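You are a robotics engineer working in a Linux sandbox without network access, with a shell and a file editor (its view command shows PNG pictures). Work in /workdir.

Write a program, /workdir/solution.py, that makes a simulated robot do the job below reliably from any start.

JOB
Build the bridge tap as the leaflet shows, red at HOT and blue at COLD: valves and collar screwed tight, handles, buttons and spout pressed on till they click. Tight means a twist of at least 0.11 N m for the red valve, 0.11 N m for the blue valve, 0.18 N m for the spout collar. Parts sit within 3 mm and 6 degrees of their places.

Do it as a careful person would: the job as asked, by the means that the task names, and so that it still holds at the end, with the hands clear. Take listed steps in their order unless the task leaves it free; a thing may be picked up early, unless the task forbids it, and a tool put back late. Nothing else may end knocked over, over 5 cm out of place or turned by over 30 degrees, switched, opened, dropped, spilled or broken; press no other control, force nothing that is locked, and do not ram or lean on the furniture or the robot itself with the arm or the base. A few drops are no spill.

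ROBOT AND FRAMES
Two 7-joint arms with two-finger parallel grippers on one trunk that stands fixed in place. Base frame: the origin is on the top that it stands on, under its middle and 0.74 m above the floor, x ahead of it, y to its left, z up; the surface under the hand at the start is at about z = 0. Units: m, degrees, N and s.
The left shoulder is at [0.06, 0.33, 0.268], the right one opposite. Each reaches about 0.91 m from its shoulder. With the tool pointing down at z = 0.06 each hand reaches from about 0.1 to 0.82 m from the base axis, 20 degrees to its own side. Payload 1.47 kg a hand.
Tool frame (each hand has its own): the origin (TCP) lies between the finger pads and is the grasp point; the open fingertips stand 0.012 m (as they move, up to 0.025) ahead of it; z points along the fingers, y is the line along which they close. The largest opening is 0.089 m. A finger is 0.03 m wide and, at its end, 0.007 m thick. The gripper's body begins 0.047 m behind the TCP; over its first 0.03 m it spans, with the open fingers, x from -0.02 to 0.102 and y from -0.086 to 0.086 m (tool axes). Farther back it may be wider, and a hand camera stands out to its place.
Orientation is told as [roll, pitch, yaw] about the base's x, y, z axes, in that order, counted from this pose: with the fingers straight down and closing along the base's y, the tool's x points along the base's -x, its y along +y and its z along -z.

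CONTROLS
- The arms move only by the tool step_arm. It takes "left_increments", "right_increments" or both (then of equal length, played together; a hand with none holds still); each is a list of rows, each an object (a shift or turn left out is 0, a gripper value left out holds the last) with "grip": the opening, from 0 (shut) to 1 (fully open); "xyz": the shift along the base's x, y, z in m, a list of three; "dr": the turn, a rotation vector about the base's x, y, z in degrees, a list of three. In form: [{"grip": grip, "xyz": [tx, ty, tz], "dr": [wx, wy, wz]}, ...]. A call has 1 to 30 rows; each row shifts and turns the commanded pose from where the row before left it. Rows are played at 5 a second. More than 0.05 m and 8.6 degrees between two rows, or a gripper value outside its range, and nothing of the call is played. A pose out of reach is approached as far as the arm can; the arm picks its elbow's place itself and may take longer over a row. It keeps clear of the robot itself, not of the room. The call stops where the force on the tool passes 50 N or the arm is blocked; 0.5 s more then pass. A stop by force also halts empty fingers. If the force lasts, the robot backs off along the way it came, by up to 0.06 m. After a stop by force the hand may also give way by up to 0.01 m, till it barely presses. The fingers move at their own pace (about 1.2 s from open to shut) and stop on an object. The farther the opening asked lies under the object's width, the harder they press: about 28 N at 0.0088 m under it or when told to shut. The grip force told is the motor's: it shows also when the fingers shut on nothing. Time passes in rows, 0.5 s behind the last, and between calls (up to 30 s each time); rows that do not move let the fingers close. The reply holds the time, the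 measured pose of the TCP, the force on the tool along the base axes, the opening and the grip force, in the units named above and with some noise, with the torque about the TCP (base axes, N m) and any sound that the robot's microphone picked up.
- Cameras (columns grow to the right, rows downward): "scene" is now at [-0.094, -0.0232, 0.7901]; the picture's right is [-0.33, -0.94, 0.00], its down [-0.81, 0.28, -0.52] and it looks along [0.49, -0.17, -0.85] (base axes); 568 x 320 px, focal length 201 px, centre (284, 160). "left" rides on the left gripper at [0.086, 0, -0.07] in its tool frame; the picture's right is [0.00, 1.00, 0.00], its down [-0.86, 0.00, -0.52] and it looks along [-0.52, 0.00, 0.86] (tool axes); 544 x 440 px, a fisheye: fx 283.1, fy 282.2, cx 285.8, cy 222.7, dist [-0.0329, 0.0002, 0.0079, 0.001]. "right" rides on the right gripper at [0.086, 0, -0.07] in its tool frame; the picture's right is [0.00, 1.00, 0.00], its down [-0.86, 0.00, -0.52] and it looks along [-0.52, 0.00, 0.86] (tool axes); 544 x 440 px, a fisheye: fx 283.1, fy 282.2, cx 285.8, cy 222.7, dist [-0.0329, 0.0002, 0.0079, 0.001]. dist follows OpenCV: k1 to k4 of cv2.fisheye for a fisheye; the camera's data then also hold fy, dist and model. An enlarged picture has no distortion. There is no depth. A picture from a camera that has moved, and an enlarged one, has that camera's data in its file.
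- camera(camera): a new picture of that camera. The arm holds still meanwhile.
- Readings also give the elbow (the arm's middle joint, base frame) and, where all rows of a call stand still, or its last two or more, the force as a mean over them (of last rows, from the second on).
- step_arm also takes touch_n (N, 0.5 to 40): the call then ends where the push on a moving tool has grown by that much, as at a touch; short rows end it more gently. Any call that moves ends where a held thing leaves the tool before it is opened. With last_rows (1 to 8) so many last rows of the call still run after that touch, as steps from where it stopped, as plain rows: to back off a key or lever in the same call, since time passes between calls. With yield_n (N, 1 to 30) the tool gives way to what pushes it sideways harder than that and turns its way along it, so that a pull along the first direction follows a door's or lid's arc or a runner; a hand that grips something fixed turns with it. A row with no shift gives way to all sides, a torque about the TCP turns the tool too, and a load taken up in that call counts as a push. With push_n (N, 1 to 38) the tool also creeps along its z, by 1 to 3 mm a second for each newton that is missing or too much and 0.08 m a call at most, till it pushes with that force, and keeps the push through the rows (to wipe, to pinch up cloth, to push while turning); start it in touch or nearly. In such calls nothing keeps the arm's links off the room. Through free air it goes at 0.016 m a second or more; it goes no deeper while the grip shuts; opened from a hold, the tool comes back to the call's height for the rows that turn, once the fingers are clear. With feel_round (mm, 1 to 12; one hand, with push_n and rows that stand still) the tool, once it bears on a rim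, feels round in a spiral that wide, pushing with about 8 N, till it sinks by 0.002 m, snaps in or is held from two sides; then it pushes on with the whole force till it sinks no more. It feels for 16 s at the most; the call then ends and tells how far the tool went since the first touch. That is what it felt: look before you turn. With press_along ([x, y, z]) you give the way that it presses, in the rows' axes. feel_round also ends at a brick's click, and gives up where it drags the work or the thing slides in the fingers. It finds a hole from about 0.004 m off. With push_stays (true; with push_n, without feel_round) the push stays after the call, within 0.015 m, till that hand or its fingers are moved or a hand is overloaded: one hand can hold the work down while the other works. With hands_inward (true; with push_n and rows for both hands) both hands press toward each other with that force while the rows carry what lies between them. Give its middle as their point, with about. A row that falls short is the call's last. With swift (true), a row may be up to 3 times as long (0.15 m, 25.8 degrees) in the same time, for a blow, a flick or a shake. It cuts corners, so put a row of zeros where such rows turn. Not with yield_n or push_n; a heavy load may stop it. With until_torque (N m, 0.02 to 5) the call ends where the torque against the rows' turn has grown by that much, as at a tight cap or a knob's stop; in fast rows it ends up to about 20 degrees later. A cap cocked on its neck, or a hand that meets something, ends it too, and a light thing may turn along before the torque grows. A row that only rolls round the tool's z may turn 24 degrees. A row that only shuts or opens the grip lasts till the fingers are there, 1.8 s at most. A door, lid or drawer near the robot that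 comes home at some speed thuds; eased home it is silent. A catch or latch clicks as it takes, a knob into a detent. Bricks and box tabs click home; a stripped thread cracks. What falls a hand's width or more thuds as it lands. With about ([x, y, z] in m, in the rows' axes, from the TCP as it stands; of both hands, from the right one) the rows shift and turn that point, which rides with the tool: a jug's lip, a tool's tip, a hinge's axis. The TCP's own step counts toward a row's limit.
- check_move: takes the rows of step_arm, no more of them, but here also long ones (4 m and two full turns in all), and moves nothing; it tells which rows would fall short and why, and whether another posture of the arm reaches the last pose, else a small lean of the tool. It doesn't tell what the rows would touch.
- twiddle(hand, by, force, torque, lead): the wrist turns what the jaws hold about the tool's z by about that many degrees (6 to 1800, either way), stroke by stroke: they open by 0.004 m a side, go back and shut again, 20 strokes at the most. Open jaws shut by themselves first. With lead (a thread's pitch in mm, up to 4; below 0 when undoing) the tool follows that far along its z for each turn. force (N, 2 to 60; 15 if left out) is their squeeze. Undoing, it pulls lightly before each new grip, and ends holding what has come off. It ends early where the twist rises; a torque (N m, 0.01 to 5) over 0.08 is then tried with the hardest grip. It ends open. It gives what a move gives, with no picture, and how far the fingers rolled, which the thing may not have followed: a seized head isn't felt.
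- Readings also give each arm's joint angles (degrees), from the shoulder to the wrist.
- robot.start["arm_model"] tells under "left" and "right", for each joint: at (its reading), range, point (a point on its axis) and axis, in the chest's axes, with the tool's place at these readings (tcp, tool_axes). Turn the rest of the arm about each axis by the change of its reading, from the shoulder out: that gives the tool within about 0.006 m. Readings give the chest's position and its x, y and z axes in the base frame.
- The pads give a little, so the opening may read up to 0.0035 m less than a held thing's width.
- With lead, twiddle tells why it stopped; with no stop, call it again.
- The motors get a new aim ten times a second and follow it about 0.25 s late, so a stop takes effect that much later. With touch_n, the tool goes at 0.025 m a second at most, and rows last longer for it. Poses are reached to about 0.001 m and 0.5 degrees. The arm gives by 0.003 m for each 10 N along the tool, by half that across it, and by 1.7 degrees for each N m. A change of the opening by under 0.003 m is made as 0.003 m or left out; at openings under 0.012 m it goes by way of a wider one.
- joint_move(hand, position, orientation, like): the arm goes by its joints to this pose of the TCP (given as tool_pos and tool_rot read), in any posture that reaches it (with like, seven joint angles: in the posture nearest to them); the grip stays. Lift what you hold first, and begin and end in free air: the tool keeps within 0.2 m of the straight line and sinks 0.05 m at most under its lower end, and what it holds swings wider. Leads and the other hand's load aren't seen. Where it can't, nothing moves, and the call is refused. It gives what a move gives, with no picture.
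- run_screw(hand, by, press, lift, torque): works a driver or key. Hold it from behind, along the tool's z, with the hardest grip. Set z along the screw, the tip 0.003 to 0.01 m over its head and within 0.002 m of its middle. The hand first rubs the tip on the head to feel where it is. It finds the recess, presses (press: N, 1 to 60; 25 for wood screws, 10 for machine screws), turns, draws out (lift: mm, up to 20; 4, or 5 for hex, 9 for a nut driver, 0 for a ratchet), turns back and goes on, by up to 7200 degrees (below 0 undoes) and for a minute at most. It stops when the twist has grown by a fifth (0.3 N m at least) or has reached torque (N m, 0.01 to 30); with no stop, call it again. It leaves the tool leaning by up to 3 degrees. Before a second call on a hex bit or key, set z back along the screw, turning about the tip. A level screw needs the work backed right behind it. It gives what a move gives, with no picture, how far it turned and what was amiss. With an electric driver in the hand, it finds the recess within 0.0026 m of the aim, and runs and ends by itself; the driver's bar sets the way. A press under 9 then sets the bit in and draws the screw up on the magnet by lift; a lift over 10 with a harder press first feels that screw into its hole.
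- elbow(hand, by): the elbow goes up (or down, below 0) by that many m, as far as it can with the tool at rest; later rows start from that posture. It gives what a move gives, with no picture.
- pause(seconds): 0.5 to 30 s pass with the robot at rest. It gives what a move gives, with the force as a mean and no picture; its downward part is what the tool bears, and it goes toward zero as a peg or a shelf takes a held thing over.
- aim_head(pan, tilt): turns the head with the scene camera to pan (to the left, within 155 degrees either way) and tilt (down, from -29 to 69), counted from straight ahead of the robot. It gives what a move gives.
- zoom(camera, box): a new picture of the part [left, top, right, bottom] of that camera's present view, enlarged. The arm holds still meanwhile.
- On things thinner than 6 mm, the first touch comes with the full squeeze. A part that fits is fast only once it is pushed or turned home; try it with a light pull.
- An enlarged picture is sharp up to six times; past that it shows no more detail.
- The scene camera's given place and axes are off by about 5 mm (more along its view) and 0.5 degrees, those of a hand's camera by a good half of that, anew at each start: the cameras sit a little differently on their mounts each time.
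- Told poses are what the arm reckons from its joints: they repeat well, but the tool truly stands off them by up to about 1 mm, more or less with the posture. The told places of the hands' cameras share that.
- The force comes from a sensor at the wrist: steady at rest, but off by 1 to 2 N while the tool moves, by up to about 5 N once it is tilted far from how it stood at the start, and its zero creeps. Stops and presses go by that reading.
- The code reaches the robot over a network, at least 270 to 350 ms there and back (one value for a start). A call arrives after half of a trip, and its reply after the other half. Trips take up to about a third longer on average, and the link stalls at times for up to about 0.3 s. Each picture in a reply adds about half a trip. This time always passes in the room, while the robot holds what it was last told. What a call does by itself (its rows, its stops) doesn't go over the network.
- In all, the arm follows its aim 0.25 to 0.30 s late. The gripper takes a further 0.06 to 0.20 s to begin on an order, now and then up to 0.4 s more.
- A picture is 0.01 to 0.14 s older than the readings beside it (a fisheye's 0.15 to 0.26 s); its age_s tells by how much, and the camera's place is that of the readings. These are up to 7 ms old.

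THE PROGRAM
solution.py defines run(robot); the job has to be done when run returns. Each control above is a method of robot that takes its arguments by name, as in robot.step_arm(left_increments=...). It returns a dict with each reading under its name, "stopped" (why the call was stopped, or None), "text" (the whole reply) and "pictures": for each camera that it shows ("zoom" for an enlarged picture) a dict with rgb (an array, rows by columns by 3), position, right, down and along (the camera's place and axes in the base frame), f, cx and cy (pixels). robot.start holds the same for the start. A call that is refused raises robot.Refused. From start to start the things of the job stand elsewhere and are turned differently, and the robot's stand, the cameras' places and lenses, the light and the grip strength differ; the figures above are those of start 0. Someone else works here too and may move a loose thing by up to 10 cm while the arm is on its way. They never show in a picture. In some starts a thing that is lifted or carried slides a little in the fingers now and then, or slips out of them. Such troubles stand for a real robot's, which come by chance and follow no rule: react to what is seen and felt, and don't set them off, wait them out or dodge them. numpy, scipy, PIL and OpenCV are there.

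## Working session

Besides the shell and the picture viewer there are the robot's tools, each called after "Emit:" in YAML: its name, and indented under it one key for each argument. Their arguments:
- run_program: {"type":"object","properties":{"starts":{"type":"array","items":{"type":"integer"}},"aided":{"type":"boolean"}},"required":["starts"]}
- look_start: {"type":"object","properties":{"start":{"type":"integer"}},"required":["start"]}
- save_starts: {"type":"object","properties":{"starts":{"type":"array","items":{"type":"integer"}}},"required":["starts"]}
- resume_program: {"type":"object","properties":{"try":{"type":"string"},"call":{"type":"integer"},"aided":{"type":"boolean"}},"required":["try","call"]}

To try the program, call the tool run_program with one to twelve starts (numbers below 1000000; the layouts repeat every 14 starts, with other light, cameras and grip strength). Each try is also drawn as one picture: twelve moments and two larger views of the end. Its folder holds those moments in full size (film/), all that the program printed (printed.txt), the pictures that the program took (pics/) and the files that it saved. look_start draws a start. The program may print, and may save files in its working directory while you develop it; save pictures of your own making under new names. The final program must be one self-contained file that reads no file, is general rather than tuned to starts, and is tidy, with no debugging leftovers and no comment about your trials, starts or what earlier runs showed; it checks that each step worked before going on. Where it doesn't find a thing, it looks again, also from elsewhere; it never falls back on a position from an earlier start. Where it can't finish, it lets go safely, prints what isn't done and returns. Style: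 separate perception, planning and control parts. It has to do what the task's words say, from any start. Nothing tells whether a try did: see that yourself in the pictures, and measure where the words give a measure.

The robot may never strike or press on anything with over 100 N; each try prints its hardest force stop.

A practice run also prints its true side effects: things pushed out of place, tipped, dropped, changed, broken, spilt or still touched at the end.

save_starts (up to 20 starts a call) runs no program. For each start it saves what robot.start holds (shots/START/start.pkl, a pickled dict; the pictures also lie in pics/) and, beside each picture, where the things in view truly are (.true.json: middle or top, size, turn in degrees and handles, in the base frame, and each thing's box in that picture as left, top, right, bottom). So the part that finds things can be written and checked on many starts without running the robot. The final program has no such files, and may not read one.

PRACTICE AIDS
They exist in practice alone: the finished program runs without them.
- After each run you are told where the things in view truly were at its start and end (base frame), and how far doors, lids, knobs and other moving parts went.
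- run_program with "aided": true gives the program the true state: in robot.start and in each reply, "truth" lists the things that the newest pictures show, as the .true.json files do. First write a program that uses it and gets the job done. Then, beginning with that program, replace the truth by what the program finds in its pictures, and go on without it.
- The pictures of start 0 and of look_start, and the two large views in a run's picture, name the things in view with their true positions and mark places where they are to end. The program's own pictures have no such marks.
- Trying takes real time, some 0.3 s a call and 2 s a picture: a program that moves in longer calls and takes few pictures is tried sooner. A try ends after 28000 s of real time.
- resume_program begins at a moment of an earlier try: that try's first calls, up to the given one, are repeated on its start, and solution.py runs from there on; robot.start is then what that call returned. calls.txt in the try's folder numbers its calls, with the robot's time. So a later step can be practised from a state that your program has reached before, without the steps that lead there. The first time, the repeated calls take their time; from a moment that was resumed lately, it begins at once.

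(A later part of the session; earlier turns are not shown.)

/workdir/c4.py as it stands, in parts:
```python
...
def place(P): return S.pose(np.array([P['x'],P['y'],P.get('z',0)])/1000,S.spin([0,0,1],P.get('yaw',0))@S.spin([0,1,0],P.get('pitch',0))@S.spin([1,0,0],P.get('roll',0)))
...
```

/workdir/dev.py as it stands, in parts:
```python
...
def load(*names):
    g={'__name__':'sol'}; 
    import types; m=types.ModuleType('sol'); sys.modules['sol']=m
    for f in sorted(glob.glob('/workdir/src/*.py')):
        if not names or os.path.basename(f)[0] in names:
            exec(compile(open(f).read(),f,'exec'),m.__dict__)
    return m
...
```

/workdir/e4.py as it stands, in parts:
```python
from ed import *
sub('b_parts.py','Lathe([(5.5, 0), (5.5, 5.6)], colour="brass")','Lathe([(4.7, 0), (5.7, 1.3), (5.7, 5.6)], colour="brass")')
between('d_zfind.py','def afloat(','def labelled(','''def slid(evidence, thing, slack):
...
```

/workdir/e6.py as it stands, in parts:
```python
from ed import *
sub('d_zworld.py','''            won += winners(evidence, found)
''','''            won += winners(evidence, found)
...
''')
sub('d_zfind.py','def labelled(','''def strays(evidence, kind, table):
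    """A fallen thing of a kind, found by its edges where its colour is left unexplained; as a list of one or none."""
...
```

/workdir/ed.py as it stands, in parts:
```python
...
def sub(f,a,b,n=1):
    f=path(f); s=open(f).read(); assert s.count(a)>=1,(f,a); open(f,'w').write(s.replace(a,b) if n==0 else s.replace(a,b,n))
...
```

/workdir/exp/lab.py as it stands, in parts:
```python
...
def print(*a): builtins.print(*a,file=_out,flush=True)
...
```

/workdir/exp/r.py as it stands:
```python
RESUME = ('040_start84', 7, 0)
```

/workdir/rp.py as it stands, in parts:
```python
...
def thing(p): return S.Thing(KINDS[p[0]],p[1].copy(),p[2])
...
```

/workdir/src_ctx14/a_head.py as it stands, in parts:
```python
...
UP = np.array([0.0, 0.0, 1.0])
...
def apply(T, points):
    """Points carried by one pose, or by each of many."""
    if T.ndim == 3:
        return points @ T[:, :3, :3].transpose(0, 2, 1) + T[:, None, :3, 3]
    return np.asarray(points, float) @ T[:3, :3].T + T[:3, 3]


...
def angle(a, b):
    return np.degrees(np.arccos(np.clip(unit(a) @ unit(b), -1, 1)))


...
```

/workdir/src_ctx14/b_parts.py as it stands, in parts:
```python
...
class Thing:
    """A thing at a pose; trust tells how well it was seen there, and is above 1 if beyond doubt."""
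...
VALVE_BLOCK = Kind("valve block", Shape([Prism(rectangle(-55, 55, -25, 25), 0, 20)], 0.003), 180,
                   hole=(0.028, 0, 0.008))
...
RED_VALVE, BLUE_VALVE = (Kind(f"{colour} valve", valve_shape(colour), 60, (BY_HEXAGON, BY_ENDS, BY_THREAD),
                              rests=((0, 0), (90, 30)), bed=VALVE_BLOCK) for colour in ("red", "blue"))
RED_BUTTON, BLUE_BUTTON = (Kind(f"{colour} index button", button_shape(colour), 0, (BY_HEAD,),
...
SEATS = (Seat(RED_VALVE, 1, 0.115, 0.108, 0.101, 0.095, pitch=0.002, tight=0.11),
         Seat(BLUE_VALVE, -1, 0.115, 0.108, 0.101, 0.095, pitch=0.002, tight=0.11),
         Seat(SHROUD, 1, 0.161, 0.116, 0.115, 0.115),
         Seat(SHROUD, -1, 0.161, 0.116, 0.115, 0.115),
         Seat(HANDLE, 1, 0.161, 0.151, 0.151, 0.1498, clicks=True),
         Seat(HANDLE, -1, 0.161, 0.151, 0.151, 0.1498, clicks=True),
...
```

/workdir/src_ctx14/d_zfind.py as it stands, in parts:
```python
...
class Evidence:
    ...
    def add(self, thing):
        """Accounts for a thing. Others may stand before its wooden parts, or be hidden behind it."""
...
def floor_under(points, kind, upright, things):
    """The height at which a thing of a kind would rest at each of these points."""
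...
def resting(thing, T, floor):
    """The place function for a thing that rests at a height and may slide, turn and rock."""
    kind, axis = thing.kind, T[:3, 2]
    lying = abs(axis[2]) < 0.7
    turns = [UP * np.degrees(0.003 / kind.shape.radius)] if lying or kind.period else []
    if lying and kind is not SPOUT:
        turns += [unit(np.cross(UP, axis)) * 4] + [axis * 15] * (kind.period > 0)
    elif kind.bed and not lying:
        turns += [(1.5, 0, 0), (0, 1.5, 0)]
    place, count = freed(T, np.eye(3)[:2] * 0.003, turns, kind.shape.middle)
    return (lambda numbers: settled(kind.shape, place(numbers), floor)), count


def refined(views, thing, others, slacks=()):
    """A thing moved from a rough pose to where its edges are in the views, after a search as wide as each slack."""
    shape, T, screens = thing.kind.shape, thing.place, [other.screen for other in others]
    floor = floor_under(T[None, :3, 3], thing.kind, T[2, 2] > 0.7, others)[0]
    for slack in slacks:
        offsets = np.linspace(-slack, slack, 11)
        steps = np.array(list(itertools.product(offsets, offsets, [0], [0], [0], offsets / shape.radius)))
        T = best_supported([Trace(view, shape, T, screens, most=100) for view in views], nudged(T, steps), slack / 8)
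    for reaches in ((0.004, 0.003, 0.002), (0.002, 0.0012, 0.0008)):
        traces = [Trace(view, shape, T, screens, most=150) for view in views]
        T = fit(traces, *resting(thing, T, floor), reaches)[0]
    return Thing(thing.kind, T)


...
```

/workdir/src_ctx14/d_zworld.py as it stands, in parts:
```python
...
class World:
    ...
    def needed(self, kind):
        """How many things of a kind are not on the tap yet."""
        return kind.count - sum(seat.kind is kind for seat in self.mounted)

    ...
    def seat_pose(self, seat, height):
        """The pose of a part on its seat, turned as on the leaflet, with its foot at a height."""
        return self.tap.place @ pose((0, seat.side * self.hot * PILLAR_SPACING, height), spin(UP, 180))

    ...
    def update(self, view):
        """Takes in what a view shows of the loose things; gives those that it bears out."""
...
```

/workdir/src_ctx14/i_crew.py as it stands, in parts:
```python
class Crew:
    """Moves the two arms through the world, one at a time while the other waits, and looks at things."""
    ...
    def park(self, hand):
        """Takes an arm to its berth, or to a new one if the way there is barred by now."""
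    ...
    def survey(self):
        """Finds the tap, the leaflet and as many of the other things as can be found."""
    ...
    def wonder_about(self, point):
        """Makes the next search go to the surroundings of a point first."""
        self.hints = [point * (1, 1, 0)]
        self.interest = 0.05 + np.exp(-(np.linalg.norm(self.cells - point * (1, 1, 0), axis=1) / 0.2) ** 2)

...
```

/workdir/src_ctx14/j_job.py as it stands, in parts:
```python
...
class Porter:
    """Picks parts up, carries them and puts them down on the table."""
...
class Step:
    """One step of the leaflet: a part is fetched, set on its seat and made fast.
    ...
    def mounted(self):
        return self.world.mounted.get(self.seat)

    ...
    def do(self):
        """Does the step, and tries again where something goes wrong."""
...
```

View /workdir/m.png

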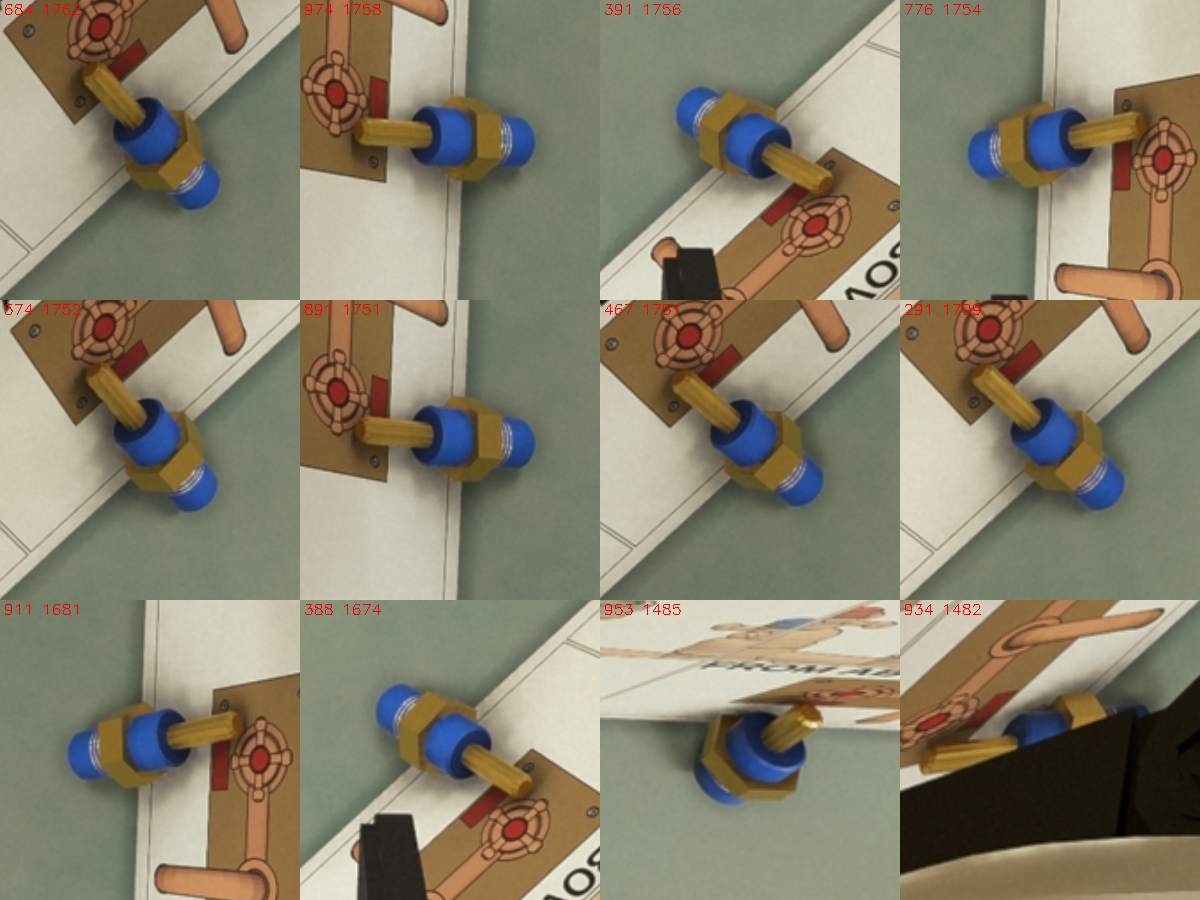

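```bash
cd /workdir && grep -n "falls\|\.rests\|usual(\|upset(" solution.py | cut -c1-170; echo; grep -n "^class Crew" solution.py; sed -n '/^class Crew/,/def go_looking/p' solution.py; cat exp/inject2.py | head -60
```

```text
419:    the pairs of tilt (about y) and roll (about its axis) in which it is set out, and falls those
428:    falls: tuple = ()
504:                                falls=((48, 0), (90, 0), (180, 0))) for colour in ("red", "blue"))
506:              falls=((93, 0), (180, 0)), count=2)
507:HANDLE = Kind("cross handle", handle_shape(), 90, (BY_BALLS, BY_TIPS), falls=((180, 0),), count=2)
508:BUSH = Kind("nylon bush", bush_shape(), 0, (BY_FLANGE, BY_SLEEVE), falls=((81, 0), (180, 0)))
510:              falls=((90, 0), (180, 0)))
511:SPOUT = Kind("swan neck spout", spout_shape(), 360, (BY_PIPE,), falls=((90, 90), (90, -90)), bed=SPOUT_BLOCK)
1041:        gains[gains < (0.1 if usual(Thing(kind, rest)) else 0.3) * whole] = 0
1133:def usual(thing):
1135:    return thing.place[2, 2] > 0.7 or not thing.kind.falls
1156:            queue.append((rating.merit * (1 if usual(thing) else 0.7), thing, len(won)))
1186:    if kind is SPOUT and usual(guess):
1189:    for tilt, roll in kind.rests + kind.falls:
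1218:    for _, guess in sightings([evidence], kind, kind.rests + kind.falls, table, evidence.things):
1333:    def upset(self, thing):
1335:        return thing.kind in self.fallen and bool(thing.kind.falls)
1368:            guesses = sightings(evidences, kind, kind.rests, self.table, [])[:4]
1400:                rests = kind.rests + (kind.falls if kind in self.fallen else ())
1403:        for kind in (kind for kind in PARTS if kind in self.fallen and kind.falls):
2042:    tilts = (0, 30, 60, 75, 180) if kind is HANDLE else (0, 30, 90, 105, 180) if kind.falls else (90,)
2043:    for option in [kind.falls] if kind is SPOUT else map(tilted, tilts):
2540:        if not self.world.upset(thing):
2621:        if self.world.upset(thing):
2817:        goal_sets = list(put_downs(kind, spots, 0.007 if fine and kind.falls else 0.0005))

2383:class Crew:
class Crew:
    """Moves the two arms through the world, one at a time while the other waits, and looks at things."""

    def __init__(self, robot):
        self.link, self.rng = Link(robot), np.random.default_rng(0)
        self.hands, scene = self.link.hands, robot.start["pictures"]["scene"]
        view = View(scene, camera_pose(scene), np.vstack([hand.spheres for hand in self.hands]))
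        view.ground = tone_at_mast(view)
        self.world = World(np.array([hand.arm.shoulder * (1, 1, 0) for hand in self.hands]))
        self.world.learn_table(view)
        self.calibrated, self.hints, self.cells = set(), [], PLANE[::4, ::4].reshape(-1, 3)
        self.interest = handiness(self.world.table, self.cells)
        self.berths = {hand: self.berth_for(hand) for hand in self.hands}

    def berth_for(self, hand):
        return plan_berth(self.space(hand, FULL_GAP, hand.other.spheres), hand.joints, self.world.table)

    def space(self, hand, gap, other=None, load=None, without=None):
        """The free space of a hand; unless its spheres are given, the other arm is taken to be at its berth."""
        other = hand.other.arm.spheres(self.berths[hand.other], hand.other.gap) if other is None else other
        return Space(hand.arm, other, self.world.blocks(without), gap, load, -1.0 if self.world.leaflet else 0.27)

    def travel(self, hand, posture):
        load = cover_of(*hand.load.screen) if hand.load else None
        for hop in (0.9, 0.5, 0.3, 0.2):
            route = self.space(hand, hand.gap, hand.other.spheres, load).route(hand.joints, posture, self.rng)
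            if route is None:
                break
            with contextlib.suppress(Refusal):
                if hand.follow(route, hop):
                    return
        raise NoWay(f"the {hand.side} arm found no way")

    def parked(self, hand):
        return np.linalg.norm(hand.spheres - hand.arm.spheres(self.berths[hand], hand.gap), axis=1).max() < 0.07

    def park(self, hand):
        """Takes an arm to its berth, or to a new one if the way there is barred by now."""
        if not self.parked(hand):
            try:
                self.travel(hand, self.berths[hand])
            except NoWay:
                self.berths[hand] = self.berth_for(hand)
                self.travel(hand, self.berths[hand])

    def send(self, hand, posture, gap=None):
        """Gets the other arm out of the way, sets the fingers and takes an arm to a posture."""
        self.park(hand.other)
        if gap is not None and gap < hand.gap:
            hand.grip(gap)
        self.travel(hand, posture)
        if gap is not None and gap > hand.gap + 0.002:
            hand.grip(gap)

    def visit(self, chains, gap, without=None):
        """Takes the hand that does it best to the start of one of these chains of tool poses; gives both."""
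        plans = [(hand, *self.space(hand, gap, without=without).postures(chains, hand.joints)) for hand in self.hands]
        hand, postures, costs = min(plans, key=lambda plan: plan[2].min())
        if not np.isfinite(costs).any():
            raise NoWay("neither hand can get to the work")
        self.send(hand, postures[costs.argmin()], gap)
        return hand, chains[costs.argmin()]

    def go_looking(self, hands, eyes, cells, interest):


# ---- practice harness: lets each part go once, to exercise the recovery ----
_I = dict(mode=None, rng=None, lost=None)
def _drop(h, where):
    _I['mode'] = None; _I['lost'] = h.load.kind; _log('INJECT', where, h.load.kind.name, _mm(h.held.middle))
    h.link.call('step_arm', **{h.side + '_increments': [{'grip': min(1, (h.gap + 0.02) / FULL_GAP)}] + [{}] * 8})
    raise Trouble('injected')
@_wrap(Step, 'do')
def _(old, f):
    _I['rng'] = _I['rng'] or np.random.default_rng(int(abs(f.crew.hands[0].tool[0, 3]) * 1e6))
    _I['mode'] = _I['rng'].choice(['no', 'low', 'carry'], p=(0.0, 0.7, 0.3) if f.kind is SPOUT else (0.0, 0.6, 0.4) if f.kind is BUSH else (1, 0, 0)); _D['troubles'] = 0
    return old(f)
@_wrap(Hand, 'swing')
def _(old, h, q):
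    ok = old(h, q)
    if h.load and _I['mode'] == 'carry' and _I['rng'].random() < 0.6: _drop(h, 'carry')
    return ok
@_wrap(Porter, 'pick')
def _(old, f, h, thing, tr):
    old(f, h, thing, tr)
    if _I['mode'] == 'low':
        for _ in range(10):
            goal = nudged(raised(h.tool, 0.03), np.r_[0, 0, 0, np.radians(_I['rng'].uniform(10, 40)) * level(_I['rng'].uniform(0, 360))])
            if f.crew.space(h, h.gap + 0.02).postures([[h.tool, goal]], h.joints)[1][0] < 9: h.glide(goal); break
        _drop(h, 'low')
@_wrap(Porter, 'free')
def _(old, f, h):
    if h.load and _I['lost']:
        h.link.call('step_arm', **{h.side + '_increments': [{'grip': 0.0}]}); _I['lost'] = None
    return old(f, h)
@_wrap(Crew, 'locate')
def _(old, c, kind, *a, **k):
    got = old(c, kind, *a, **k)
    if kind in c.world.fallen:
        ts = [t for t in c.link.readings.get('truth', []) if t['name'] == kind.name]
        t = min(ts, key=lambda t: apart(t['centre'], got.middle), default=None)
        _log(' LOCATED', kind.name, _mm(got.middle), 'tilt %.0f' % angle(got.place[:3, 2], UP), 'truth', t and (_mm(np.array(t['centre']) - got.middle), t.get('tilt')))
    return got

@_wrap(Step, 'set_in')
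def _(old, f, h, hold, rise):
    first = not getattr(f, 'meddled', False); f.meddled = True
    if first and f.kind is SPOUT:
        d = _I['rng'].choice([-9, 7, 12, -5]); P = h.held.place; _log('INJECT swivel', d)
        h.glide(P @ turned(UP, d) @ inverse(h.load.place), 0.005)
    if first and not hold.firm:
        d = 0.0027 * h.tool[:3, 0] * (1, 1, 0) * _I['rng'].choice([-1, 1]); _log('INJECT offset', _mm(d)); h.shift(d)
        if f.kind is BLUE_BUTTON: old(f, h, hold, rise); return True
    ok = old(f, h, hold, rise); ok or _log(' NOT IN'); return ok
```

```bash
cd /workdir && sed -n '/^def from_above/,/^def plan_strokes/p' solution.py | head -230; sed -n '/    def unload/,/    # ---- Fetching/p' solution.py
```

```text
def from_above(T, height, gap):
    """The tool pointing down the axis of a thing at T, with its fingertips at a height above the foot."""
    return T @ pose(UP * (height + fingertip(gap)), TOOL_DOWN)


def leant(place, leans, turns):
    """Axes of a tool over a thing at a pose: turned about its own z, and leant about the thing's y."""
    return [place[:3, :3] @ spin((0, 1, 0), lean) @ spin(UP, turn) @ TOOL_DOWN for lean in leans for turn in turns]


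def touching(point, axes):
    """The pose of a tool with these axes whose shut fingertips touch a point from above."""
    tips = fingers_shape(0.0).cloud @ axes.T
    return pose(point - tips[tips[:, 2] < tips[:, 2].min() + 0.0002].mean(0), axes)


def plan_strokes(space, now, grips, standoff):
    def unload(self, hand):
        """Puts a held part down: in a pose that it can keep, or else as it hangs when the tool points down."""
        self.look_at_load(hand)
        kind, spots, gap = hand.load.kind, self.spots(np.zeros(3)), hand.gap + PLAY
        for goals in put_downs(kind, spots):
            with contextlib.suppress(NoWay):
                return self.put_down(hand, goals, gap)
        hanging = poses_at(kind.shape, spots, [TOOL_DOWN @ hand.load.place[:3, :3]])
        self.put_down(hand, hanging, gap, (0, 0.004, 0.01, 0.02))


class Step:
    """One step of the leaflet: a part is fetched, set on its seat and made fast.

    handled tells whether the part has been in a hand, screwed how far it was turned, and setbacks
    what has come of each way to fetch it, so that another is taken the next time.
    """

    def __init__(self, porter, seat):
        self.porter, self.crew, self.world = porter, porter.crew, porter.world
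        self.seat, self.kind, self.clicks = seat, seat.kind, porter.crew.link.clicks
        self.handled, self.tight, self.screwed, self.vain_presses, self.resets = False, False, 0.0, 0, 0
        self.setbacks = collections.Counter()

    @property
    def mounted(self):
        return self.world.mounted.get(self.seat)

    @property
    def fast(self):
        return self.tight or self.seat.clicks and self.crew.link.clicks > self.clicks

    def do(self):
        """Does the step, and tries again where something goes wrong."""
        for attempt in range(ATTEMPTS):
            try:
                if self.handled:
                    self.review()
                if not self.mounted:
                    self.bring(attempt)
                if self.seat.pitch and not self.fast:
                    self.screw()
                if self.seat.clicks and not self.fast:
                    self.press()
                return
            except Trouble as trouble:
                last = trouble
                print(f"Setback with the {self.seat.name}: {trouble}.")
                self.porter.recover()
        raise last

    # ---- Fetching ----
```

Emit:
save_starts:
  starts: [128]

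```text
shots/128: start.pkl, pics/000_scene.true.json, pics/000_right.true.json, pics/000_left.true.json
```

```bash
cd /workdir && sed -n 1868,2085p solution.py
```

```text
def grasps_of(hold, fine):
    """Tool poses in a part's frame, their costs, and for each the number of its direction."""
    tip, line, found = fingertip(hold.width), hold.line, []
    anchors = line[12::12] if hold is BY_PIPE else line.mean(0, keepdims=True)
    depths = (2.5, 4, 6, 8.5, 12, 16) if fine else (4, 6, 8.5, 12, 16, 22)
    across, tilts = range(-15, 16, 3) if fine else (0, -6, 6, -11, 11), range(-165, 181, 15)
    if hold is BY_BALLS:
        depths, across, tilts = (6.5, 8.5), (0,), (0, -10, 10, 170, 180, 190)
    offsets = np.array([(x * MM, 0, depth * MM - tip) for depth in depths for x in across])
    frames = hold.frames or about_axis(*range(0, 360, 6 if fine else 20))
    for way, (frame, tilt) in enumerate(itertools.product(frames, tilts)):
        axes = frame @ TOOL_DOWN @ spin((0, 1, 0), tilt)
        places = (anchors[:, None] + offsets @ axes.T).reshape(-1, 3)
        x, y, z = np.moveaxis((line - places[:, None]) @ axes, 2, 0)
        on = (np.abs(x) < 0.0135) & (np.abs(y) < hold.width / 2 + 0.001) & (z < tip - 0.002) & (z > tip - 0.036)
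        count = np.maximum(on.sum(1), 1)
        edge = np.maximum((z * on).sum(1) / count - tip + 0.008, 0) + 0.3 * np.abs((x * on).sum(1)) / count
        depth = np.tile(offsets[:, 2] + tip, len(anchors))
        costs = 1 - np.minimum(count, 24) / min(len(line), 24) + 60 * edge + 2 * depth
        poses = np.tile(pose(axes=axes), (len(places), 1, 1))
        poses[:, :3, 3] = places
        if hold is BY_PIPE:
            costs += 6 * ~shows_spigot(poses)
        good = on.sum(1) >= hold.cover
        if hold.shape:
            good[good] = off_bulges(hold, poses[good])
        found.append((poses[good], costs[good], np.full(good.sum(), way)))
    return [np.concatenate(column) for column in zip(*found)]


def pinch_on(thing):
    """A hold for a thing that lies where none of its own can be used: the pads close on it from any side."""
    spread = apply(thing.place, thing.kind.shape.cloud) - thing.middle
    girth = 2 * np.linalg.norm(spread[:, :2], axis=1).max()
    line = apply(inverse(thing.place), thing.middle + np.outer((0, 0.3, 0.6), UP) * spread[:, 2].max())
    frames = tuple(thing.place[:3, :3].T @ axes @ spin((0, 1, 0), lean)
                   for axes in about_axis(*range(0, 360, 10)) for lean in (0, 7.5))
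    return Hold(0.013, girth, line, 1, frames)


def backed(tool, distance):
    """A pose on the way by which the open hand comes to a grasp and withdraws from it."""
    return shifted(tool, distance * unit(UP - tool[:3, 2]))


def pickable(thing, hold, fine):
    """The grasps of a thing that come from above, with their costs and directions."""
    grasps, costs, ways = grasps_of(hold, fine)
    tools = thing.place @ grasps
    slopes = np.abs(tools[:, 2, :3])
    lowest = tools[:, 2, 3] - slopes @ (0.012, hold.width / 2 + 0.008, fingertip(hold.width))
    steepest = 0.75 if fine and thing.place[2, 2] < 0.7 else 0.3
    good = (tools[:, 2, 2] < -0.45) & (slopes[:, 1] < steepest) & (lowest > 0)
    return grasps[good], (costs + 2.5 * (1 + tools[:, 2, 2]) + 4 * slopes[:, 1])[good], ways[good]


def tightness(space, tools, standoff):
    """The cost of how near the gripper comes to things at these grasps and on its way to them and away."""
    costs, ways = np.zeros(len(tools)), unit(UP - tools[:, :3, 2])
    for shifts in [ways * distance for distance in np.linspace(0, standoff, round(standoff / 0.02) + 1)] + [UP * 0.025]:
        free, moved = np.isfinite(costs), tools.copy()
        moved[:, :3, 3] += shifts
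        if free.any():
            room = space.hand_clearance(moved[free])
            costs[free] = np.maximum(costs[free], np.where(room > 0, 300 * np.maximum(0.004 - room, 0), np.inf))
    return costs


def pick_chain(tool, kind):
    return [backed(tool, kind.standoff), tool, raised(tool, HOVER)]


def place_chain(tool, kind, rise):
    return [raised(tool, rise), raised(tool, rise / 2), tool, backed(tool, kind.standoff)]


@dataclass
class Transfer:
    """A way to take a thing and put it elsewhere: the grasp, the posture to begin from, the opening and the goals."""
    cost: float = np.inf
    hold: Hold = None
    grasp: np.ndarray = None
    posture: np.ndarray = None
    gap: float = 0.0
    goals: np.ndarray = None


def lean_costs(goals, grasps):
    """For each goal and grasp, the cost of holding the tool other than pointing down; it may not point up."""
    slope = goals[:, 2, :3] @ grasps[:, :3, 2].T
    return np.where(slope < 0.1, 1 + slope, np.inf)


def plan_placing(space, now, kind, grasp, goals, rise):
    """Of the goals for a held part, the best one, the posture above it and the cost."""
    leans = lean_costs(goals, grasp[None])[:, 0]
    goals = goals[leans < leans.min() + 0.02]
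    goals = goals[space.hand_clearance(goals @ grasp) > 0] if len(goals) else goals
    for batch in (goals[k::1 + len(goals) // 10] for k in range(min(len(goals), 1 + len(goals) // 10))):
        postures, costs = space.postures([place_chain(T @ grasp, kind, rise) for T in batch], now)
        if np.isfinite(costs).any():
            return batch[costs.argmin()], postures[costs.argmin()], costs.min()
    return None, None, np.inf


def has_room(space, goals, grasp):
    """Whether the hand with this grasp is free at one of the goals that suit the grasp best."""
    best = lean_costs(goals, grasp[None])[:, 0].argsort()[:24]
    return space.hand_clearance(goals[best] @ grasp).max() > 0


def plan_transfer(space, laden, now, thing, hold, goals, rise, fine):
    """A good way for an arm to take a thing to one of some poses; laden is its free space once it has the thing."""
    best, tried = Transfer(), 0
    grasps, costs, ways = pickable(thing, hold, fine)
    if len(grasps) == 0 or len(goals) == 0:
        return best
    costs = costs + lean_costs(goals, grasps).min(0)
    costs[~space.within_reach(thing.place @ grasps)] = np.inf
    lowest = {way: costs[ways == way].min() for way in np.unique(ways[np.isfinite(costs)])}
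    queue = sorted(lowest, key=lowest.get)
    for batch in (queue[k:k + 18] for k in range(0, len(queue), 18)):
        if lowest[batch[0]] + 1 > best.cost or tried >= 12:
            break
        index = np.flatnonzero(np.isin(ways, batch))
        costs[index] += tightness(space, thing.place @ grasps[index], thing.kind.standoff)
        index = index[np.argsort(costs[index])][:np.isfinite(costs[index]).sum()]
        leaders = index[np.unique(ways[index], return_index=True)[1]]
        postures, efforts = space.postures([pick_chain(thing.place @ grasps[i], thing.kind) for i in leaders], now)
        for k in np.argsort(costs[leaders] + efforts)[:np.isfinite(efforts).sum()]:
            if costs[leaders[k]] + efforts[k] + 0.6 > best.cost or tried >= (3 if best.hold else 12):
                break
            i = next((i for i in index[ways[index] == ways[leaders[k]]] if has_room(laden, goals, grasps[i])), None)
            if i is not None:
                tried += 1
                total = costs[i] + efforts[k] + plan_placing(laden, postures[k], thing.kind, grasps[i], goals, rise)[2]
                if total < best.cost:
                    best = Transfer(total, hold, grasps[i], postures[k], space.gap, goals)
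    return best


def alike(kind, T):
    """The poses in which a part does as well as in this one."""
    return np.array([T @ turned(UP, turn) for turn in range(0, 360, kind.period if kind.period > 60 else 20)])


def free_spots(table, obstacles, near, feet, avoid, count=5):
    """Places on the table with room around them: close to a point, far from the robot's feet, not at one to avoid."""
    cells = table.cells(0.02)
    cells = cells[(table.inside(cells) > 0.1) & (np.linalg.norm((cells - avoid)[:, :2], axis=1) > 0.03)]
    room = obstacles.clearance(np.c_[cells + UP * 0.02, np.zeros(len(cells))], 0.09)
    cramped = np.maximum(0.28 - cdist(cells[:, :2], feet[:, :2]), 0).sum(1)
    costs, spots = np.linalg.norm(cells - near, axis=1) + 4 * (0.09 - room) + 2 * cramped, []
    costs[room < 0.045] = np.inf
    while len(spots) < count and np.isfinite(costs).any():
        spots.append(cells[costs.argmin()])
        costs[np.linalg.norm(cells - spots[-1], axis=1) < 0.1] = np.inf
    return spots


def poses_at(shape, spots, turns, height=0.0005):
    """Poses in which a shape is just over the table at these spots, turned in these ways and about the vertical."""
    axes = [spin(UP, yaw) @ R for R in turns for yaw in range(0, 360, 45)]
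    return np.array([settled(shape, pose(spot - R @ shape.middle, R), height) for spot in spots for R in axes])


def put_downs(kind, spots, height=0.0005):
    """Sets of poses in which a part may be let go on the table at these spots, the most useful first.

    A part that is let go on an edge tips over from there, onto its foot or its side.
    """
    def tilted(tilt):
        return [(tilt, roll) for roll in range(30 * (kind.period == 60), 360 if tilt % 180 else 1, kind.period or 20)]

    tilts = (0, 30, 60, 75, 180) if kind is HANDLE else (0, 30, 90, 105, 180) if kind.falls else (90,)
    for option in [kind.falls] if kind is SPOUT else map(tilted, tilts):
        yield poses_at(kind.shape, spots, [spin((0, 1, 0), tilt) @ spin(UP, roll) for tilt, roll in option], height)


def plan_drag(thing, obstacles, table):
    """For a thing that cannot be gripped where it is: its top, and the shifts that draw it clear, the best first."""
    points = apply(thing.place, thing.kind.shape.skin[0])
    upper = points[points[:, 2] > points[:, 2].max() - 0.001]
    top = np.r_[np.median(upper[:, :2], axis=0), upper[:, 2].max()]
    shifts = np.array([0.035 * level(way) for way in range(0, 360, 15)])
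    spheres = np.pad(points[::3] + np.linspace(0, shifts, 8)[:, :, None], ((0, 0), (0, 0), (0, 0), (0, 1)))
    room = obstacles.clearance(spheres, 0.3).min(2)
    gains = room.mean(0) + 0.3 * np.minimum(table.inside(top + shifts), 0.15)
    return top, shifts[np.argsort(-gains)[:6]]


def from_above(T, height, gap):
    """The tool pointing down the axis of a thing at T, with its fingertips at a height above the foot."""
    return T @ pose(UP * (height + fingertip(gap)), TOOL_DOWN)


def leant(place, leans, turns):
    """Axes of a tool over a thing at a pose: turned about its own z, and leant about the thing's y."""
    return [place[:3, :3] @ spin((0, 1, 0), lean) @ spin(UP, turn) @ TOOL_DOWN for lean in leans for turn in turns]


def touching(point, axes):
    """The pose of a tool with these axes whose shut fingertips touch a point from above."""
    tips = fingers_shape(0.0).cloud @ axes.T
    return pose(point - tips[tips[:, 2] < tips[:, 2].min() + 0.0002].mean(0), axes)


def plan_strokes(space, now, grips, standoff):
    """For turning a part by the last joint from one of these grips: the cost, the first posture and the stroke."""
    postures, costs = space.postures([[raised(T, standoff), T] for T in grips], now, steady=True)
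    for stroke in (240, 120, 60):
        for i in np.argsort(costs)[:np.isfinite(costs).sum()]:
            low = space.arm.solve(grips[i], postures[[i]])[0][0]
            sweep = np.outer(np.linspace(-stroke / 2, stroke / 2, stroke // 10 + 1), np.eye(7)[6]) * space.arm.roll
            passed = np.vstack([low + sweep, postures[[i]] + sweep[0]])
            if abs(low[6]) + stroke / 2 < 152 and space.clearance(passed).min() > 0:
                return costs[i] + 240 / stroke, postures[i] + sweep[0], stroke
    return np.inf, None, 0
```

```bash
cd /workdir && sed -n 1,200p exp/debug.py | cut -c1-220 | head -90; cat dev.py | head -40; cat lg.sh ed.py
```

```text
# ---- development logging (not part of the final program) ----
import pickle, time, builtins, traceback
np.set_printoptions(precision=4, suppress=True, linewidth=220)
_out = open('out.txt', 'w'); _D = dict(views=[], events=[], link=None, zooms=0)
def _log(*a): builtins.print('%6.1f' % (_D['link'].readings['t'] if _D['link'] else 0), *a, file=_out, flush=True)
def _mm(v): return '[' + ' '.join('%.1f' % (1000 * x) for x in np.ravel(v)) + ']'
def _step(a, b): d = difference(a, b); return _mm(d[:3]) + '[' + ' '.join('%.1f' % x for x in np.degrees(d[3:])) + ']'
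def _pack(t): return (t.kind.name, t.place.copy(), t.trust)
def _state(w): return dict(table=(w.table.place, w.table.half), tap=w.tap and _pack(w.tap), leaflet=w.leaflet and _pack(w.leaflet), hot=w.hot, loose=[_pack(t) for t in w.loose], mounted={SEATS.index(s): _pack(t) for s, t
def _event(kind, **k): _D['events'].append(dict(kind=kind, t=_D['link'].readings['t'], **k))
def _wrap(owner, name):
    def deco(f):
        old = getattr(owner, name) if owner else globals()[name]
        new = lambda *a, **k: f(old, *a, **k)
        setattr(owner, name, new) if owner else globals().__setitem__(name, new)
    return deco
def _hwm():
    except Exception as e: return str(e)
_calls = open('moves.txt', 'w')
@_wrap(Link, 'call')
def _(old, s, name, **k):
    _D['link'] = s; _D['n'] = _D.get('n', 0) + 1
    try: r = old(s, name, **k)
    except Refusal as e: _log('REFUSED', str(e)[:200]); raise
    if name == 'zoom': _D['zooms'] += 1
    elif name == 'camera': pass
    else:
        h = k.get('hand') or ('left' if 'left_increments' in k else 'right'); rows = k.get(h + '_increments')
        builtins.print(_D['n'], r['t'], name[:4], h[0], (len(rows), {a: np.round(b, 4).tolist() for a, b in rows[0].items()}) if rows else np.round(k.get('like', [])), {a: b for a, b in k.items() if a in ('touch_n', 'unt
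        if r.get('heard'): _log('   heard', r['heard'], 'F', r[h + '_contact_force'])
        if r['stopped'] and not any(w in r['stopped'] for w in ('as was asked', 'push on')): _log('   stopped', _D['n'], r['stopped'][:170])
    return r
@_wrap(Hand, 'zoom')
def _(old, s, *a):
    v = old(s, *a); v.id = _D['zooms']
    _D['views'].append(dict(id=v.id, f=v.f, cx=v.centre[0] + .5, cy=v.centre[1] + .5, camera=v.camera, body=v.body, tool=v.screens[0][1], gap=s.gap, hand=s.side, t=s.link.readings['t'])); return v
@_wrap(None, 'stitched')
def _(old, views): v = old(views); v.id = tuple(x.id for x in views); return v
@_wrap(None, 'true_mount')
def _(old, mount, shots): m, share = old(mount, shots); _log('mount', _step(m, mount), '%.2f' % share); return m, share
@_wrap(World, 'find_fixtures')
def _(old, w, views): old(w, views); _log('fixtures', w.tap and (_mm(w.tap.place[:2, 3]), round(heading(w.tap.place[:3, 0]), 1), w.hot), w.leaflet and _mm(w.leaflet.place[:2, 3]))
@_wrap(World, 'update')
def _(old, w, view):
    _event('update', view=view.id, world=_state(w)); t = time.process_time(); won = old(w, view)
    _log(' view', view.id, '%.1fs' % (time.process_time() - t), ', '.join('%s%s %.2f' % (t.kind.name.replace('index ', '').replace('swan neck ', ''), '' if usual(t) else '(fallen)', t.trust) for t in won), '| missing', [
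@_wrap(None, 'in_fingers')
def _(old, view, thing, tool):
    _event('held', view=view.id, thing=_pack(thing)); new, share = old(view, thing, tool)
    _log('  held', view.id, _step(inverse(tool) @ new.place, inverse(tool) @ thing.place), '%.2f' % share); return new, share
@_wrap(World, 'align')
def _(old, w, view, seat, screens=()):
    _event('align', view=view.id, world=_state(w), seat=SEATS.index(seat), screens=[p for _, p in screens]); a = w.seat_pose(seat, 0); rise, share = old(w, view, seat, screens)
    _log('  align', view.id, _mm((w.seat_pose(seat, 0) - a)[:2, 3]), '->', _mm(w.seat_pose(seat, 0)[:2, 3]), 'yaw %.2f rise %.1f share %.2f' % (heading(w.tap.place[:3, 0]), rise * 1000, share)); return rise, share
@_wrap(World, 'on_seat')
def _(old, w, view, seat, rise):
    _event('on_seat', view=view.id, world=_state(w), seat=SEATS.index(seat), rise=rise); _D['sup'] = []; t = old(w, view, seat, rise)
    _log('  on_seat', view.id, _step(t.place, w.seat_pose(seat, seat.home)) if t else None, ' '.join('%.2f' % s for s in _D['sup'])); return t
@_wrap(World, 'best_on_seat')
def _(old, *a): t, s = old(*a); _D['sup'].append(s); return t, s
@_wrap(World, 'bareness')
def _(old, *a): s = old(*a); _D['sup'].append(s); return s
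@_wrap(Step, 'do')
def _(old, f): _D['world'] = f.world; _D['seat'] = f.seat; _log('=====', f.seat.name, 'call', _D['n'], _hwm()); return old(f)
@_wrap(Step, 'choose')
def _(old, f, thing, *a):
    t = time.process_time(); h, tr, d = old(f, thing, *a)
    if h is None: _log(' NO PLAN', _mm(thing.middle), '%.1fs' % (time.process_time() - t))
    else: _log(' plan', _mm(thing.middle), 'tilt %.0f' % angle(thing.place[:3, 2], UP), h.side, 'direct' if d else 'RELAY>%.0f' % angle(tr.goals[0, :3, 2], UP), 'cost %.1f gap %.1f lean %.0f/%.0f' % (tr.cost, tr.gap * 10
    return h, tr, d
@_wrap(Porter, 'found_again')
def _(old, f, h, thing):
    seen = old(f, h, thing); seen or _log(' NOT THERE'); return seen
@_wrap(Porter, 'as_planned')
def _(old, f, h, seen, thing, tr):
    ok = old(f, h, seen, thing, tr); _log(' again' if ok else ' NOT AS PLANNED', _step(seen.place, thing.place)); return ok
@_wrap(Porter, 'pick')
def _(old, f, h, thing, tr): old(f, h, thing, tr); _log(' picked gap', h.gap, h.reading('grasp_force'))
@_wrap(World, 'read_labels')
def _(old, w, views): old(w, views); _log('labels', w.hot)
@_wrap(Hand, 'lower')
def _(old, h, depth, slack):
    z, a, n = h.force, h.held.place[:3, 3], _D['n']; ok = old(h, depth, slack); b = h.held.place[:3, 3]; c = (h.tool @ h.mount)[:3, 3]
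    _log(' lower' if ok else ' STUCK', h.side[0], 'steps', _D['n'] - n - 1, 'foot', _mm(b), 'off', _mm((b - _D['world'].seat_pose(_D['seat'], _D['seat'].carried)[:3, 3]) @ spin(UP, heading(b - c))), 'F', np.round((h.forc
@_wrap(Hand, 'press')
def _(old, h, zero):
    n, a = h.link.clicks, h.tool[:3, 3]; ok = old(h, zero); _log(' pressed' if h.link.clicks > n else ' NO CLICK' if ok else ' NO TOUCH', 'from z', _mm(a[2]), 'by', _mm(h.tool[:3, 3] - a)); return ok
import glob,pickle,numpy as np,cv2,sys,os
def load(*names):
    g={'__name__':'sol'}; 
    import types; m=types.ModuleType('sol'); sys.modules['sol']=m
    for f in sorted(glob.glob('/workdir/src/*.py')):
        if not names or os.path.basename(f)[0] in names:
            exec(compile(open(f).read(),f,'exec'),m.__dict__)
    return m
def told(p):
    T=np.eye(4);R=np.column_stack([p['right'],p['down'],p['along']]);u,_,v=np.linalg.svd(R);T[:3,:3]=u@v;T[:3,3]=p['position'];return T
from scipy.spatial.transform import Rotation as Rot
def tool(st,h):
    T=np.eye(4);T[:3,:3]=Rot.from_euler('xyz',st[h+'_tool_rot'],degrees=True).as_matrix()@np.diag([-1.,1,-1]);T[:3,3]=st[h+'_tool_pos'];return T
def draw(S,view,items,screens=(),gamma=1,scale=1,col=(0,255,0),im=None):
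    if im is None:
        im=(255*np.clip(view.rgb[...,::-1]/255.,0,1)**gamma).astype(np.uint8).copy()
        if scale!=1: im=cv2.resize(im,None,fx=scale,fy=scale,interpolation=cv2.INTER_CUBIC)
    for it in items:
        px=it if isinstance(it,np.ndarray) else S.Trace(view,it[0],it[1],screens,most=1500).pixels(it[1])
        for u in px: cv2.circle(im,tuple((((u+0.5)*scale-0.5)*16).astype(int)),8,col,-1,cv2.LINE_AA,4)
    return im
#!/bin/bash
# lg.sh run_start [pattern to keep] : compact log
grep -E "${2:-=====|TROUBLE|STUCK|lower|plan|NOT |NO CLICK|tight|STRAYED|NOWAY|REFUSED|stopped|END|Error}" /workdir/runs/$1/out.txt | sed "s/  */ /g;s/'//g;s/, /,/g" | cut -c1-${W:-170}
import os
def path(f): return f if f.startswith('/') else '/workdir/'+f if '/' in f else '/workdir/src/'+f
def sub(f,a,b,n=1):
    f=path(f); s=open(f).read(); assert s.count(a)>=1,(f,a); open(f,'w').write(s.replace(a,b) if n==0 else s.replace(a,b,n))
def between(f,a,b,new):
    f=path(f); s=open(f).read(); i=s.index(a); j=s.index(b,i+1) if b else len(s); open(f,'w').write(s[:i]+new+s[j:])
```

```bash
cd /workdir && python - <<'E'
from ed import *
sub('b_parts.py','''    the pairs of tilt (about y) and roll (about its axis) in which it is set out, and falls those
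    in which it may lie after a fall. bed is the block that it may stand in; a block's hole is
    where the foot of such a part is.
''','''    the pairs of tilt (about y) and roll (about its axis) in which it is set out, falls those in which
    it may lie after a fall, and leans those in which it may then be propped against something.
    bed is the block that it may stand in; a block's hole is where the foot of such a part is.
''')
sub('b_parts.py','''    falls: tuple = ()
''','''    falls: tuple = ()
    leans: tuple = ()
''')
sub('b_parts.py','''                              rests=((0, 0), (90, 30)), bed=VALVE_BLOCK) for colour in ("red", "blue"))''',
'''                              rests=((0, 0), (90, 30)), leans=((30, 30), (47, 30), (64, 30), (116, 30), (135, 30)),
                              bed=VALVE_BLOCK) for colour in ("red", "blue"))''')
sub('d_zfind.py','''    return thing.place[2, 2] > 0.7 or not thing.kind.falls''','''    return any(abs(angle(thing.place[:3, 2], UP) - tilt) < 20 for tilt, _ in thing.kind.rests)''')
sub('d_zfind.py','lying = abs(axis[2]) < 0.7','lying = abs(axis[2]) < 0.94')
sub('d_zfind.py','''    floor = floor_under(T[None, :3, 3], thing.kind, T[2, 2] > 0.7, others)[0]
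''','''    lower_end = apply(T, [UP * thing.kind.height * (T[2, 2] < -0.3)])
    floor = floor_under(lower_end, thing.kind, T[2, 2] > 0.94, others)[0]
''')
sub('d_zworld.py','(kind.falls if kind in self.fallen else ())','(kind.falls + kind.leans if kind in self.fallen else ())')
E
cat > exp/resume2.py <<'E'


# ---- practice harness: goes on from a moment of an earlier try, with a fresh survey ----
def _resumed(robot):
    number, index, last, lost = RESUME
    now = dict(robot.start); start = pickle.load(open('/workdir/shots/%d/start.pkl' % number, 'rb'))
    class Proxy:
        def __getattr__(s, a): return start if a == 'start' else getattr(robot, a)
    crew = Crew(Proxy()); crew.link.readings.update(now); _D['link'] = crew.link; _D['n'] = 0
    for h in crew.hands: h.target = h.tool
    w = crew.world; crew.survey()
    for s in SEATS[:index]: w.mounted[s] = Thing(s.kind, w.seat_pose(s, s.home))
    w.loose = [t for t in w.loose if w.needed(t.kind)]
    w.fallen.add(SEATS[index].kind); crew.wonder_about(np.array(lost))
    try:
        for s in SEATS[index:last + 1]: Step(Porter(crew), s).do()
        print('done')
    except Trouble as t: print('Stopped', t)
    for h in crew.hands: crew.park(h)
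_run = _resumed
E
echo "RESUME = (128, 1, 1, (0.356, -0.276, 0))" > exp/r.py; ./mk.sh exp/debug.py exp/resume2.py exp/r.py; tail -22 exp/debug.py | cut -c1-200
```

```text
@_wrap(Porter, 'recover')
def _(old, f):
    import sys; e = sys.exc_info(); _log('TROUBLE', e[1], [x.name for x in traceback.extract_tb(e[2]) if x.name not in ('_', '<lambda>')], 'call', _D['n']); _D['troubles'] = _D.get('troubles', 0) + 1
    if _D['troubles'] > 12: raise SystemError('too many troubles')
    return old(f)
@_wrap(World, 'reconsider')
def _(old, w, views, thing):
    _event('reconsider', view=tuple(v.id for v in views), world=_state(w), thing=_pack(thing)); t = time.process_time(); new = old(w, views, thing)
    _log(' reconsider', [v.id for v in views], thing.kind.name, 'tilt %.0f' % angle(thing.place[:3, 2], UP), '->', new and ('tilt %.0f' % angle(new.place[:3, 2], UP), _mm(new.middle), '%.2f' % new.tru
@_wrap(Porter, 'drag')
def _(old, f, thing): _log(' DRAG', _mm(thing.middle)); old(f, thing)
@_wrap(Hand, 'let_go')
def _(old, h, gap):
    t = h.held; low = apply(t.place, t.kind.shape.cloud)[:, 2].min()
    if low < 0.05: _log(' let go', _mm(t.middle), 'tilt %.0f lowest %.1f' % (angle(t.place[:3, 2], UP), low * 1000))
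    return old(h, gap)
_run = run
def run(robot):
    try: _run(robot)
    except Exception: _log(traceback.format_exc()); builtins.print('CRASH', traceback.format_exc()[-300:])
    finally:
        _log('END troubles', _D.get('troubles', 0), 'MB', _hwm(), 'cpu %.0f' % time.process_time()); pickle.dump(dict(views=_D['views'], events=_D['events']), open('log.pkl', 'wb'))
```

Emit:
resume_program:
  try: "runs/046_start128"
  call: 235

```text
start 128: the program ran to its end; ended at 2110 s after 856 calls; force stops 0; side effects: none; picture: runs/048_start128/film.png
truly, at the start (base frame, m): valve shroud middle [0.189, -0.573, 0.016], turned 59.0 degrees; valve shroud middle [0.388, -0.446, 0.016], turned 158.0 degrees; nylon bush middle [0.188, -0.452, 0.013], turned 63.0 degrees; red valve middle [0.12, 0.01, 0.012], turned -49.0 degrees; cross handle middle [0.203, 0.194, 0.011], turned 30.0 degrees; red index button middle [0.396, -0.056, 0.008], turned 78.0 degrees; blue valve middle [0.18, 0.077, 0.012], turned 78.0 degrees; cross handle middle [0.382, 0.032, 0.011], turned 180.0 degrees; blue index button middle [0.28, -0.018, 0.008], turned -91.0 degrees; spout collar middle [0.307, -0.354, 0.013], turned -40.0 degrees; swan neck spout middle [0.32, -0.667, 0.092], turned 29.0 degrees; leaflet middle [0.57, -0.151, 0.133], turned -92.0 degrees; valve block middle [0.202, 0.006, 0.01], turned -100.0 degrees; spout block middle [0.309, -0.648, 0.02], turned 29.0 degrees
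truly, at the end (base frame, m): valve shroud middle [0.189, -0.573, 0.016], turned 59.0 degrees; valve shroud middle [0.388, -0.446, 0.016], turned 158.0 degrees; nylon bush middle [0.188, -0.452, 0.013], turned 63.0 degrees; red valve middle [0.23, -0.16, 0.128], turned -125.0 degrees; cross handle middle [0.203, 0.194, 0.011], turned 30.0 degrees; red index button middle [0.396, -0.056, 0.008], turned 78.0 degrees; blue valve middle [0.475, -0.202, 0.029], turned 140.0 degrees; cross handle middle [0.382, 0.032, 0.011], turned 180.0 degrees; blue index button middle [0.28, -0.018, 0.008], turned -91.0 degrees; spout collar middle [0.307, -0.354, 0.013], turned -40.0 degrees; swan neck spout middle [0.32, -0.667, 0.092], turned 29.0 degrees
Setback with the blue valve at COLD: the blue valve was not found.
Setback with the blue valve at COLD: the blue valve was not found.
Setback with the blue valve at COLD: the blue valve was not found.
Setback with the blue valve at COLD: the blue valve was not found.
Setback with the blue valve at COLD: the blue valve was not found.
Setback with the blue valve at COLD: the blue valve was not found.
Setback with the blue valve at COLD: the blue valve was not found.
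Setback with the blue valve at COLD: the right hand met something.
Setback with the blue valve at COLD: the blue valve was not found.
Stopped the blue valve was not found
```

```bash
cd /workdir && ls runs | tail -3; W=200 ./lg.sh 048_start128 "blue valve|plan|TROUBLE|again|NOT|stopped|fixtures" | sed 's/| missing.*//' | grep -E "blue valve.* [0-9]\.[0-9]|plan|TROUBLE|again|NOT|stopped|fixtures" | sed -E 's/(view \S+) .*(blue valve[^,]*).*/\1 \2/' | head -70
```

```text
046_start127
046_start128
048_start128
 481.8 fixtures ([229.4 -250.5],np.float64(0.1),np.int64(1)) [571.4 -149.9]
 670.9 TROUBLE the blue valve was not found [do,bring,locate] call 146
 871.3 TROUBLE the blue valve was not found [do,bring,locate] call 251
1034.5 TROUBLE the blue valve was not found [do,bring,locate] call 332
1222.5 TROUBLE the blue valve was not found [do,bring,locate] call 423
1444.0 TROUBLE the blue valve was not found [do,bring,locate] call 530
1619.7 TROUBLE the blue valve was not found [do,bring,locate] call 614
1809.5 view (309,310,311,312) blue valve(fallen) 1.52 
1809.5 TROUBLE the blue valve was not found [do,bring,locate] call 707
1824.1 view 313 blue valve(fallen) 1.59 
1824.1 plan [474.0 -201.0 28.2] tilt 46 right direct cost 3.3 gap 39.8 lean 15/60 5.6s
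1838.6 view 314 blue valve(fallen) 1.74 
1838.6 again [1.1 0.4 -0.2][1.6 -1.8 -1.4]
1845.2 TROUBLE the right hand met something [do,bring,pick,creep] call 721
1863.4 view 315 blue valve(fallen) 1.64 
1863.4 plan [475.2 -203.6 29.4] tilt 43 left direct cost 3.3 gap 39.8 lean 18/60 5.6s
1891.8 NOT THERE
2089.3 TROUBLE the blue valve was not found [do,bring,locate] call 849
```

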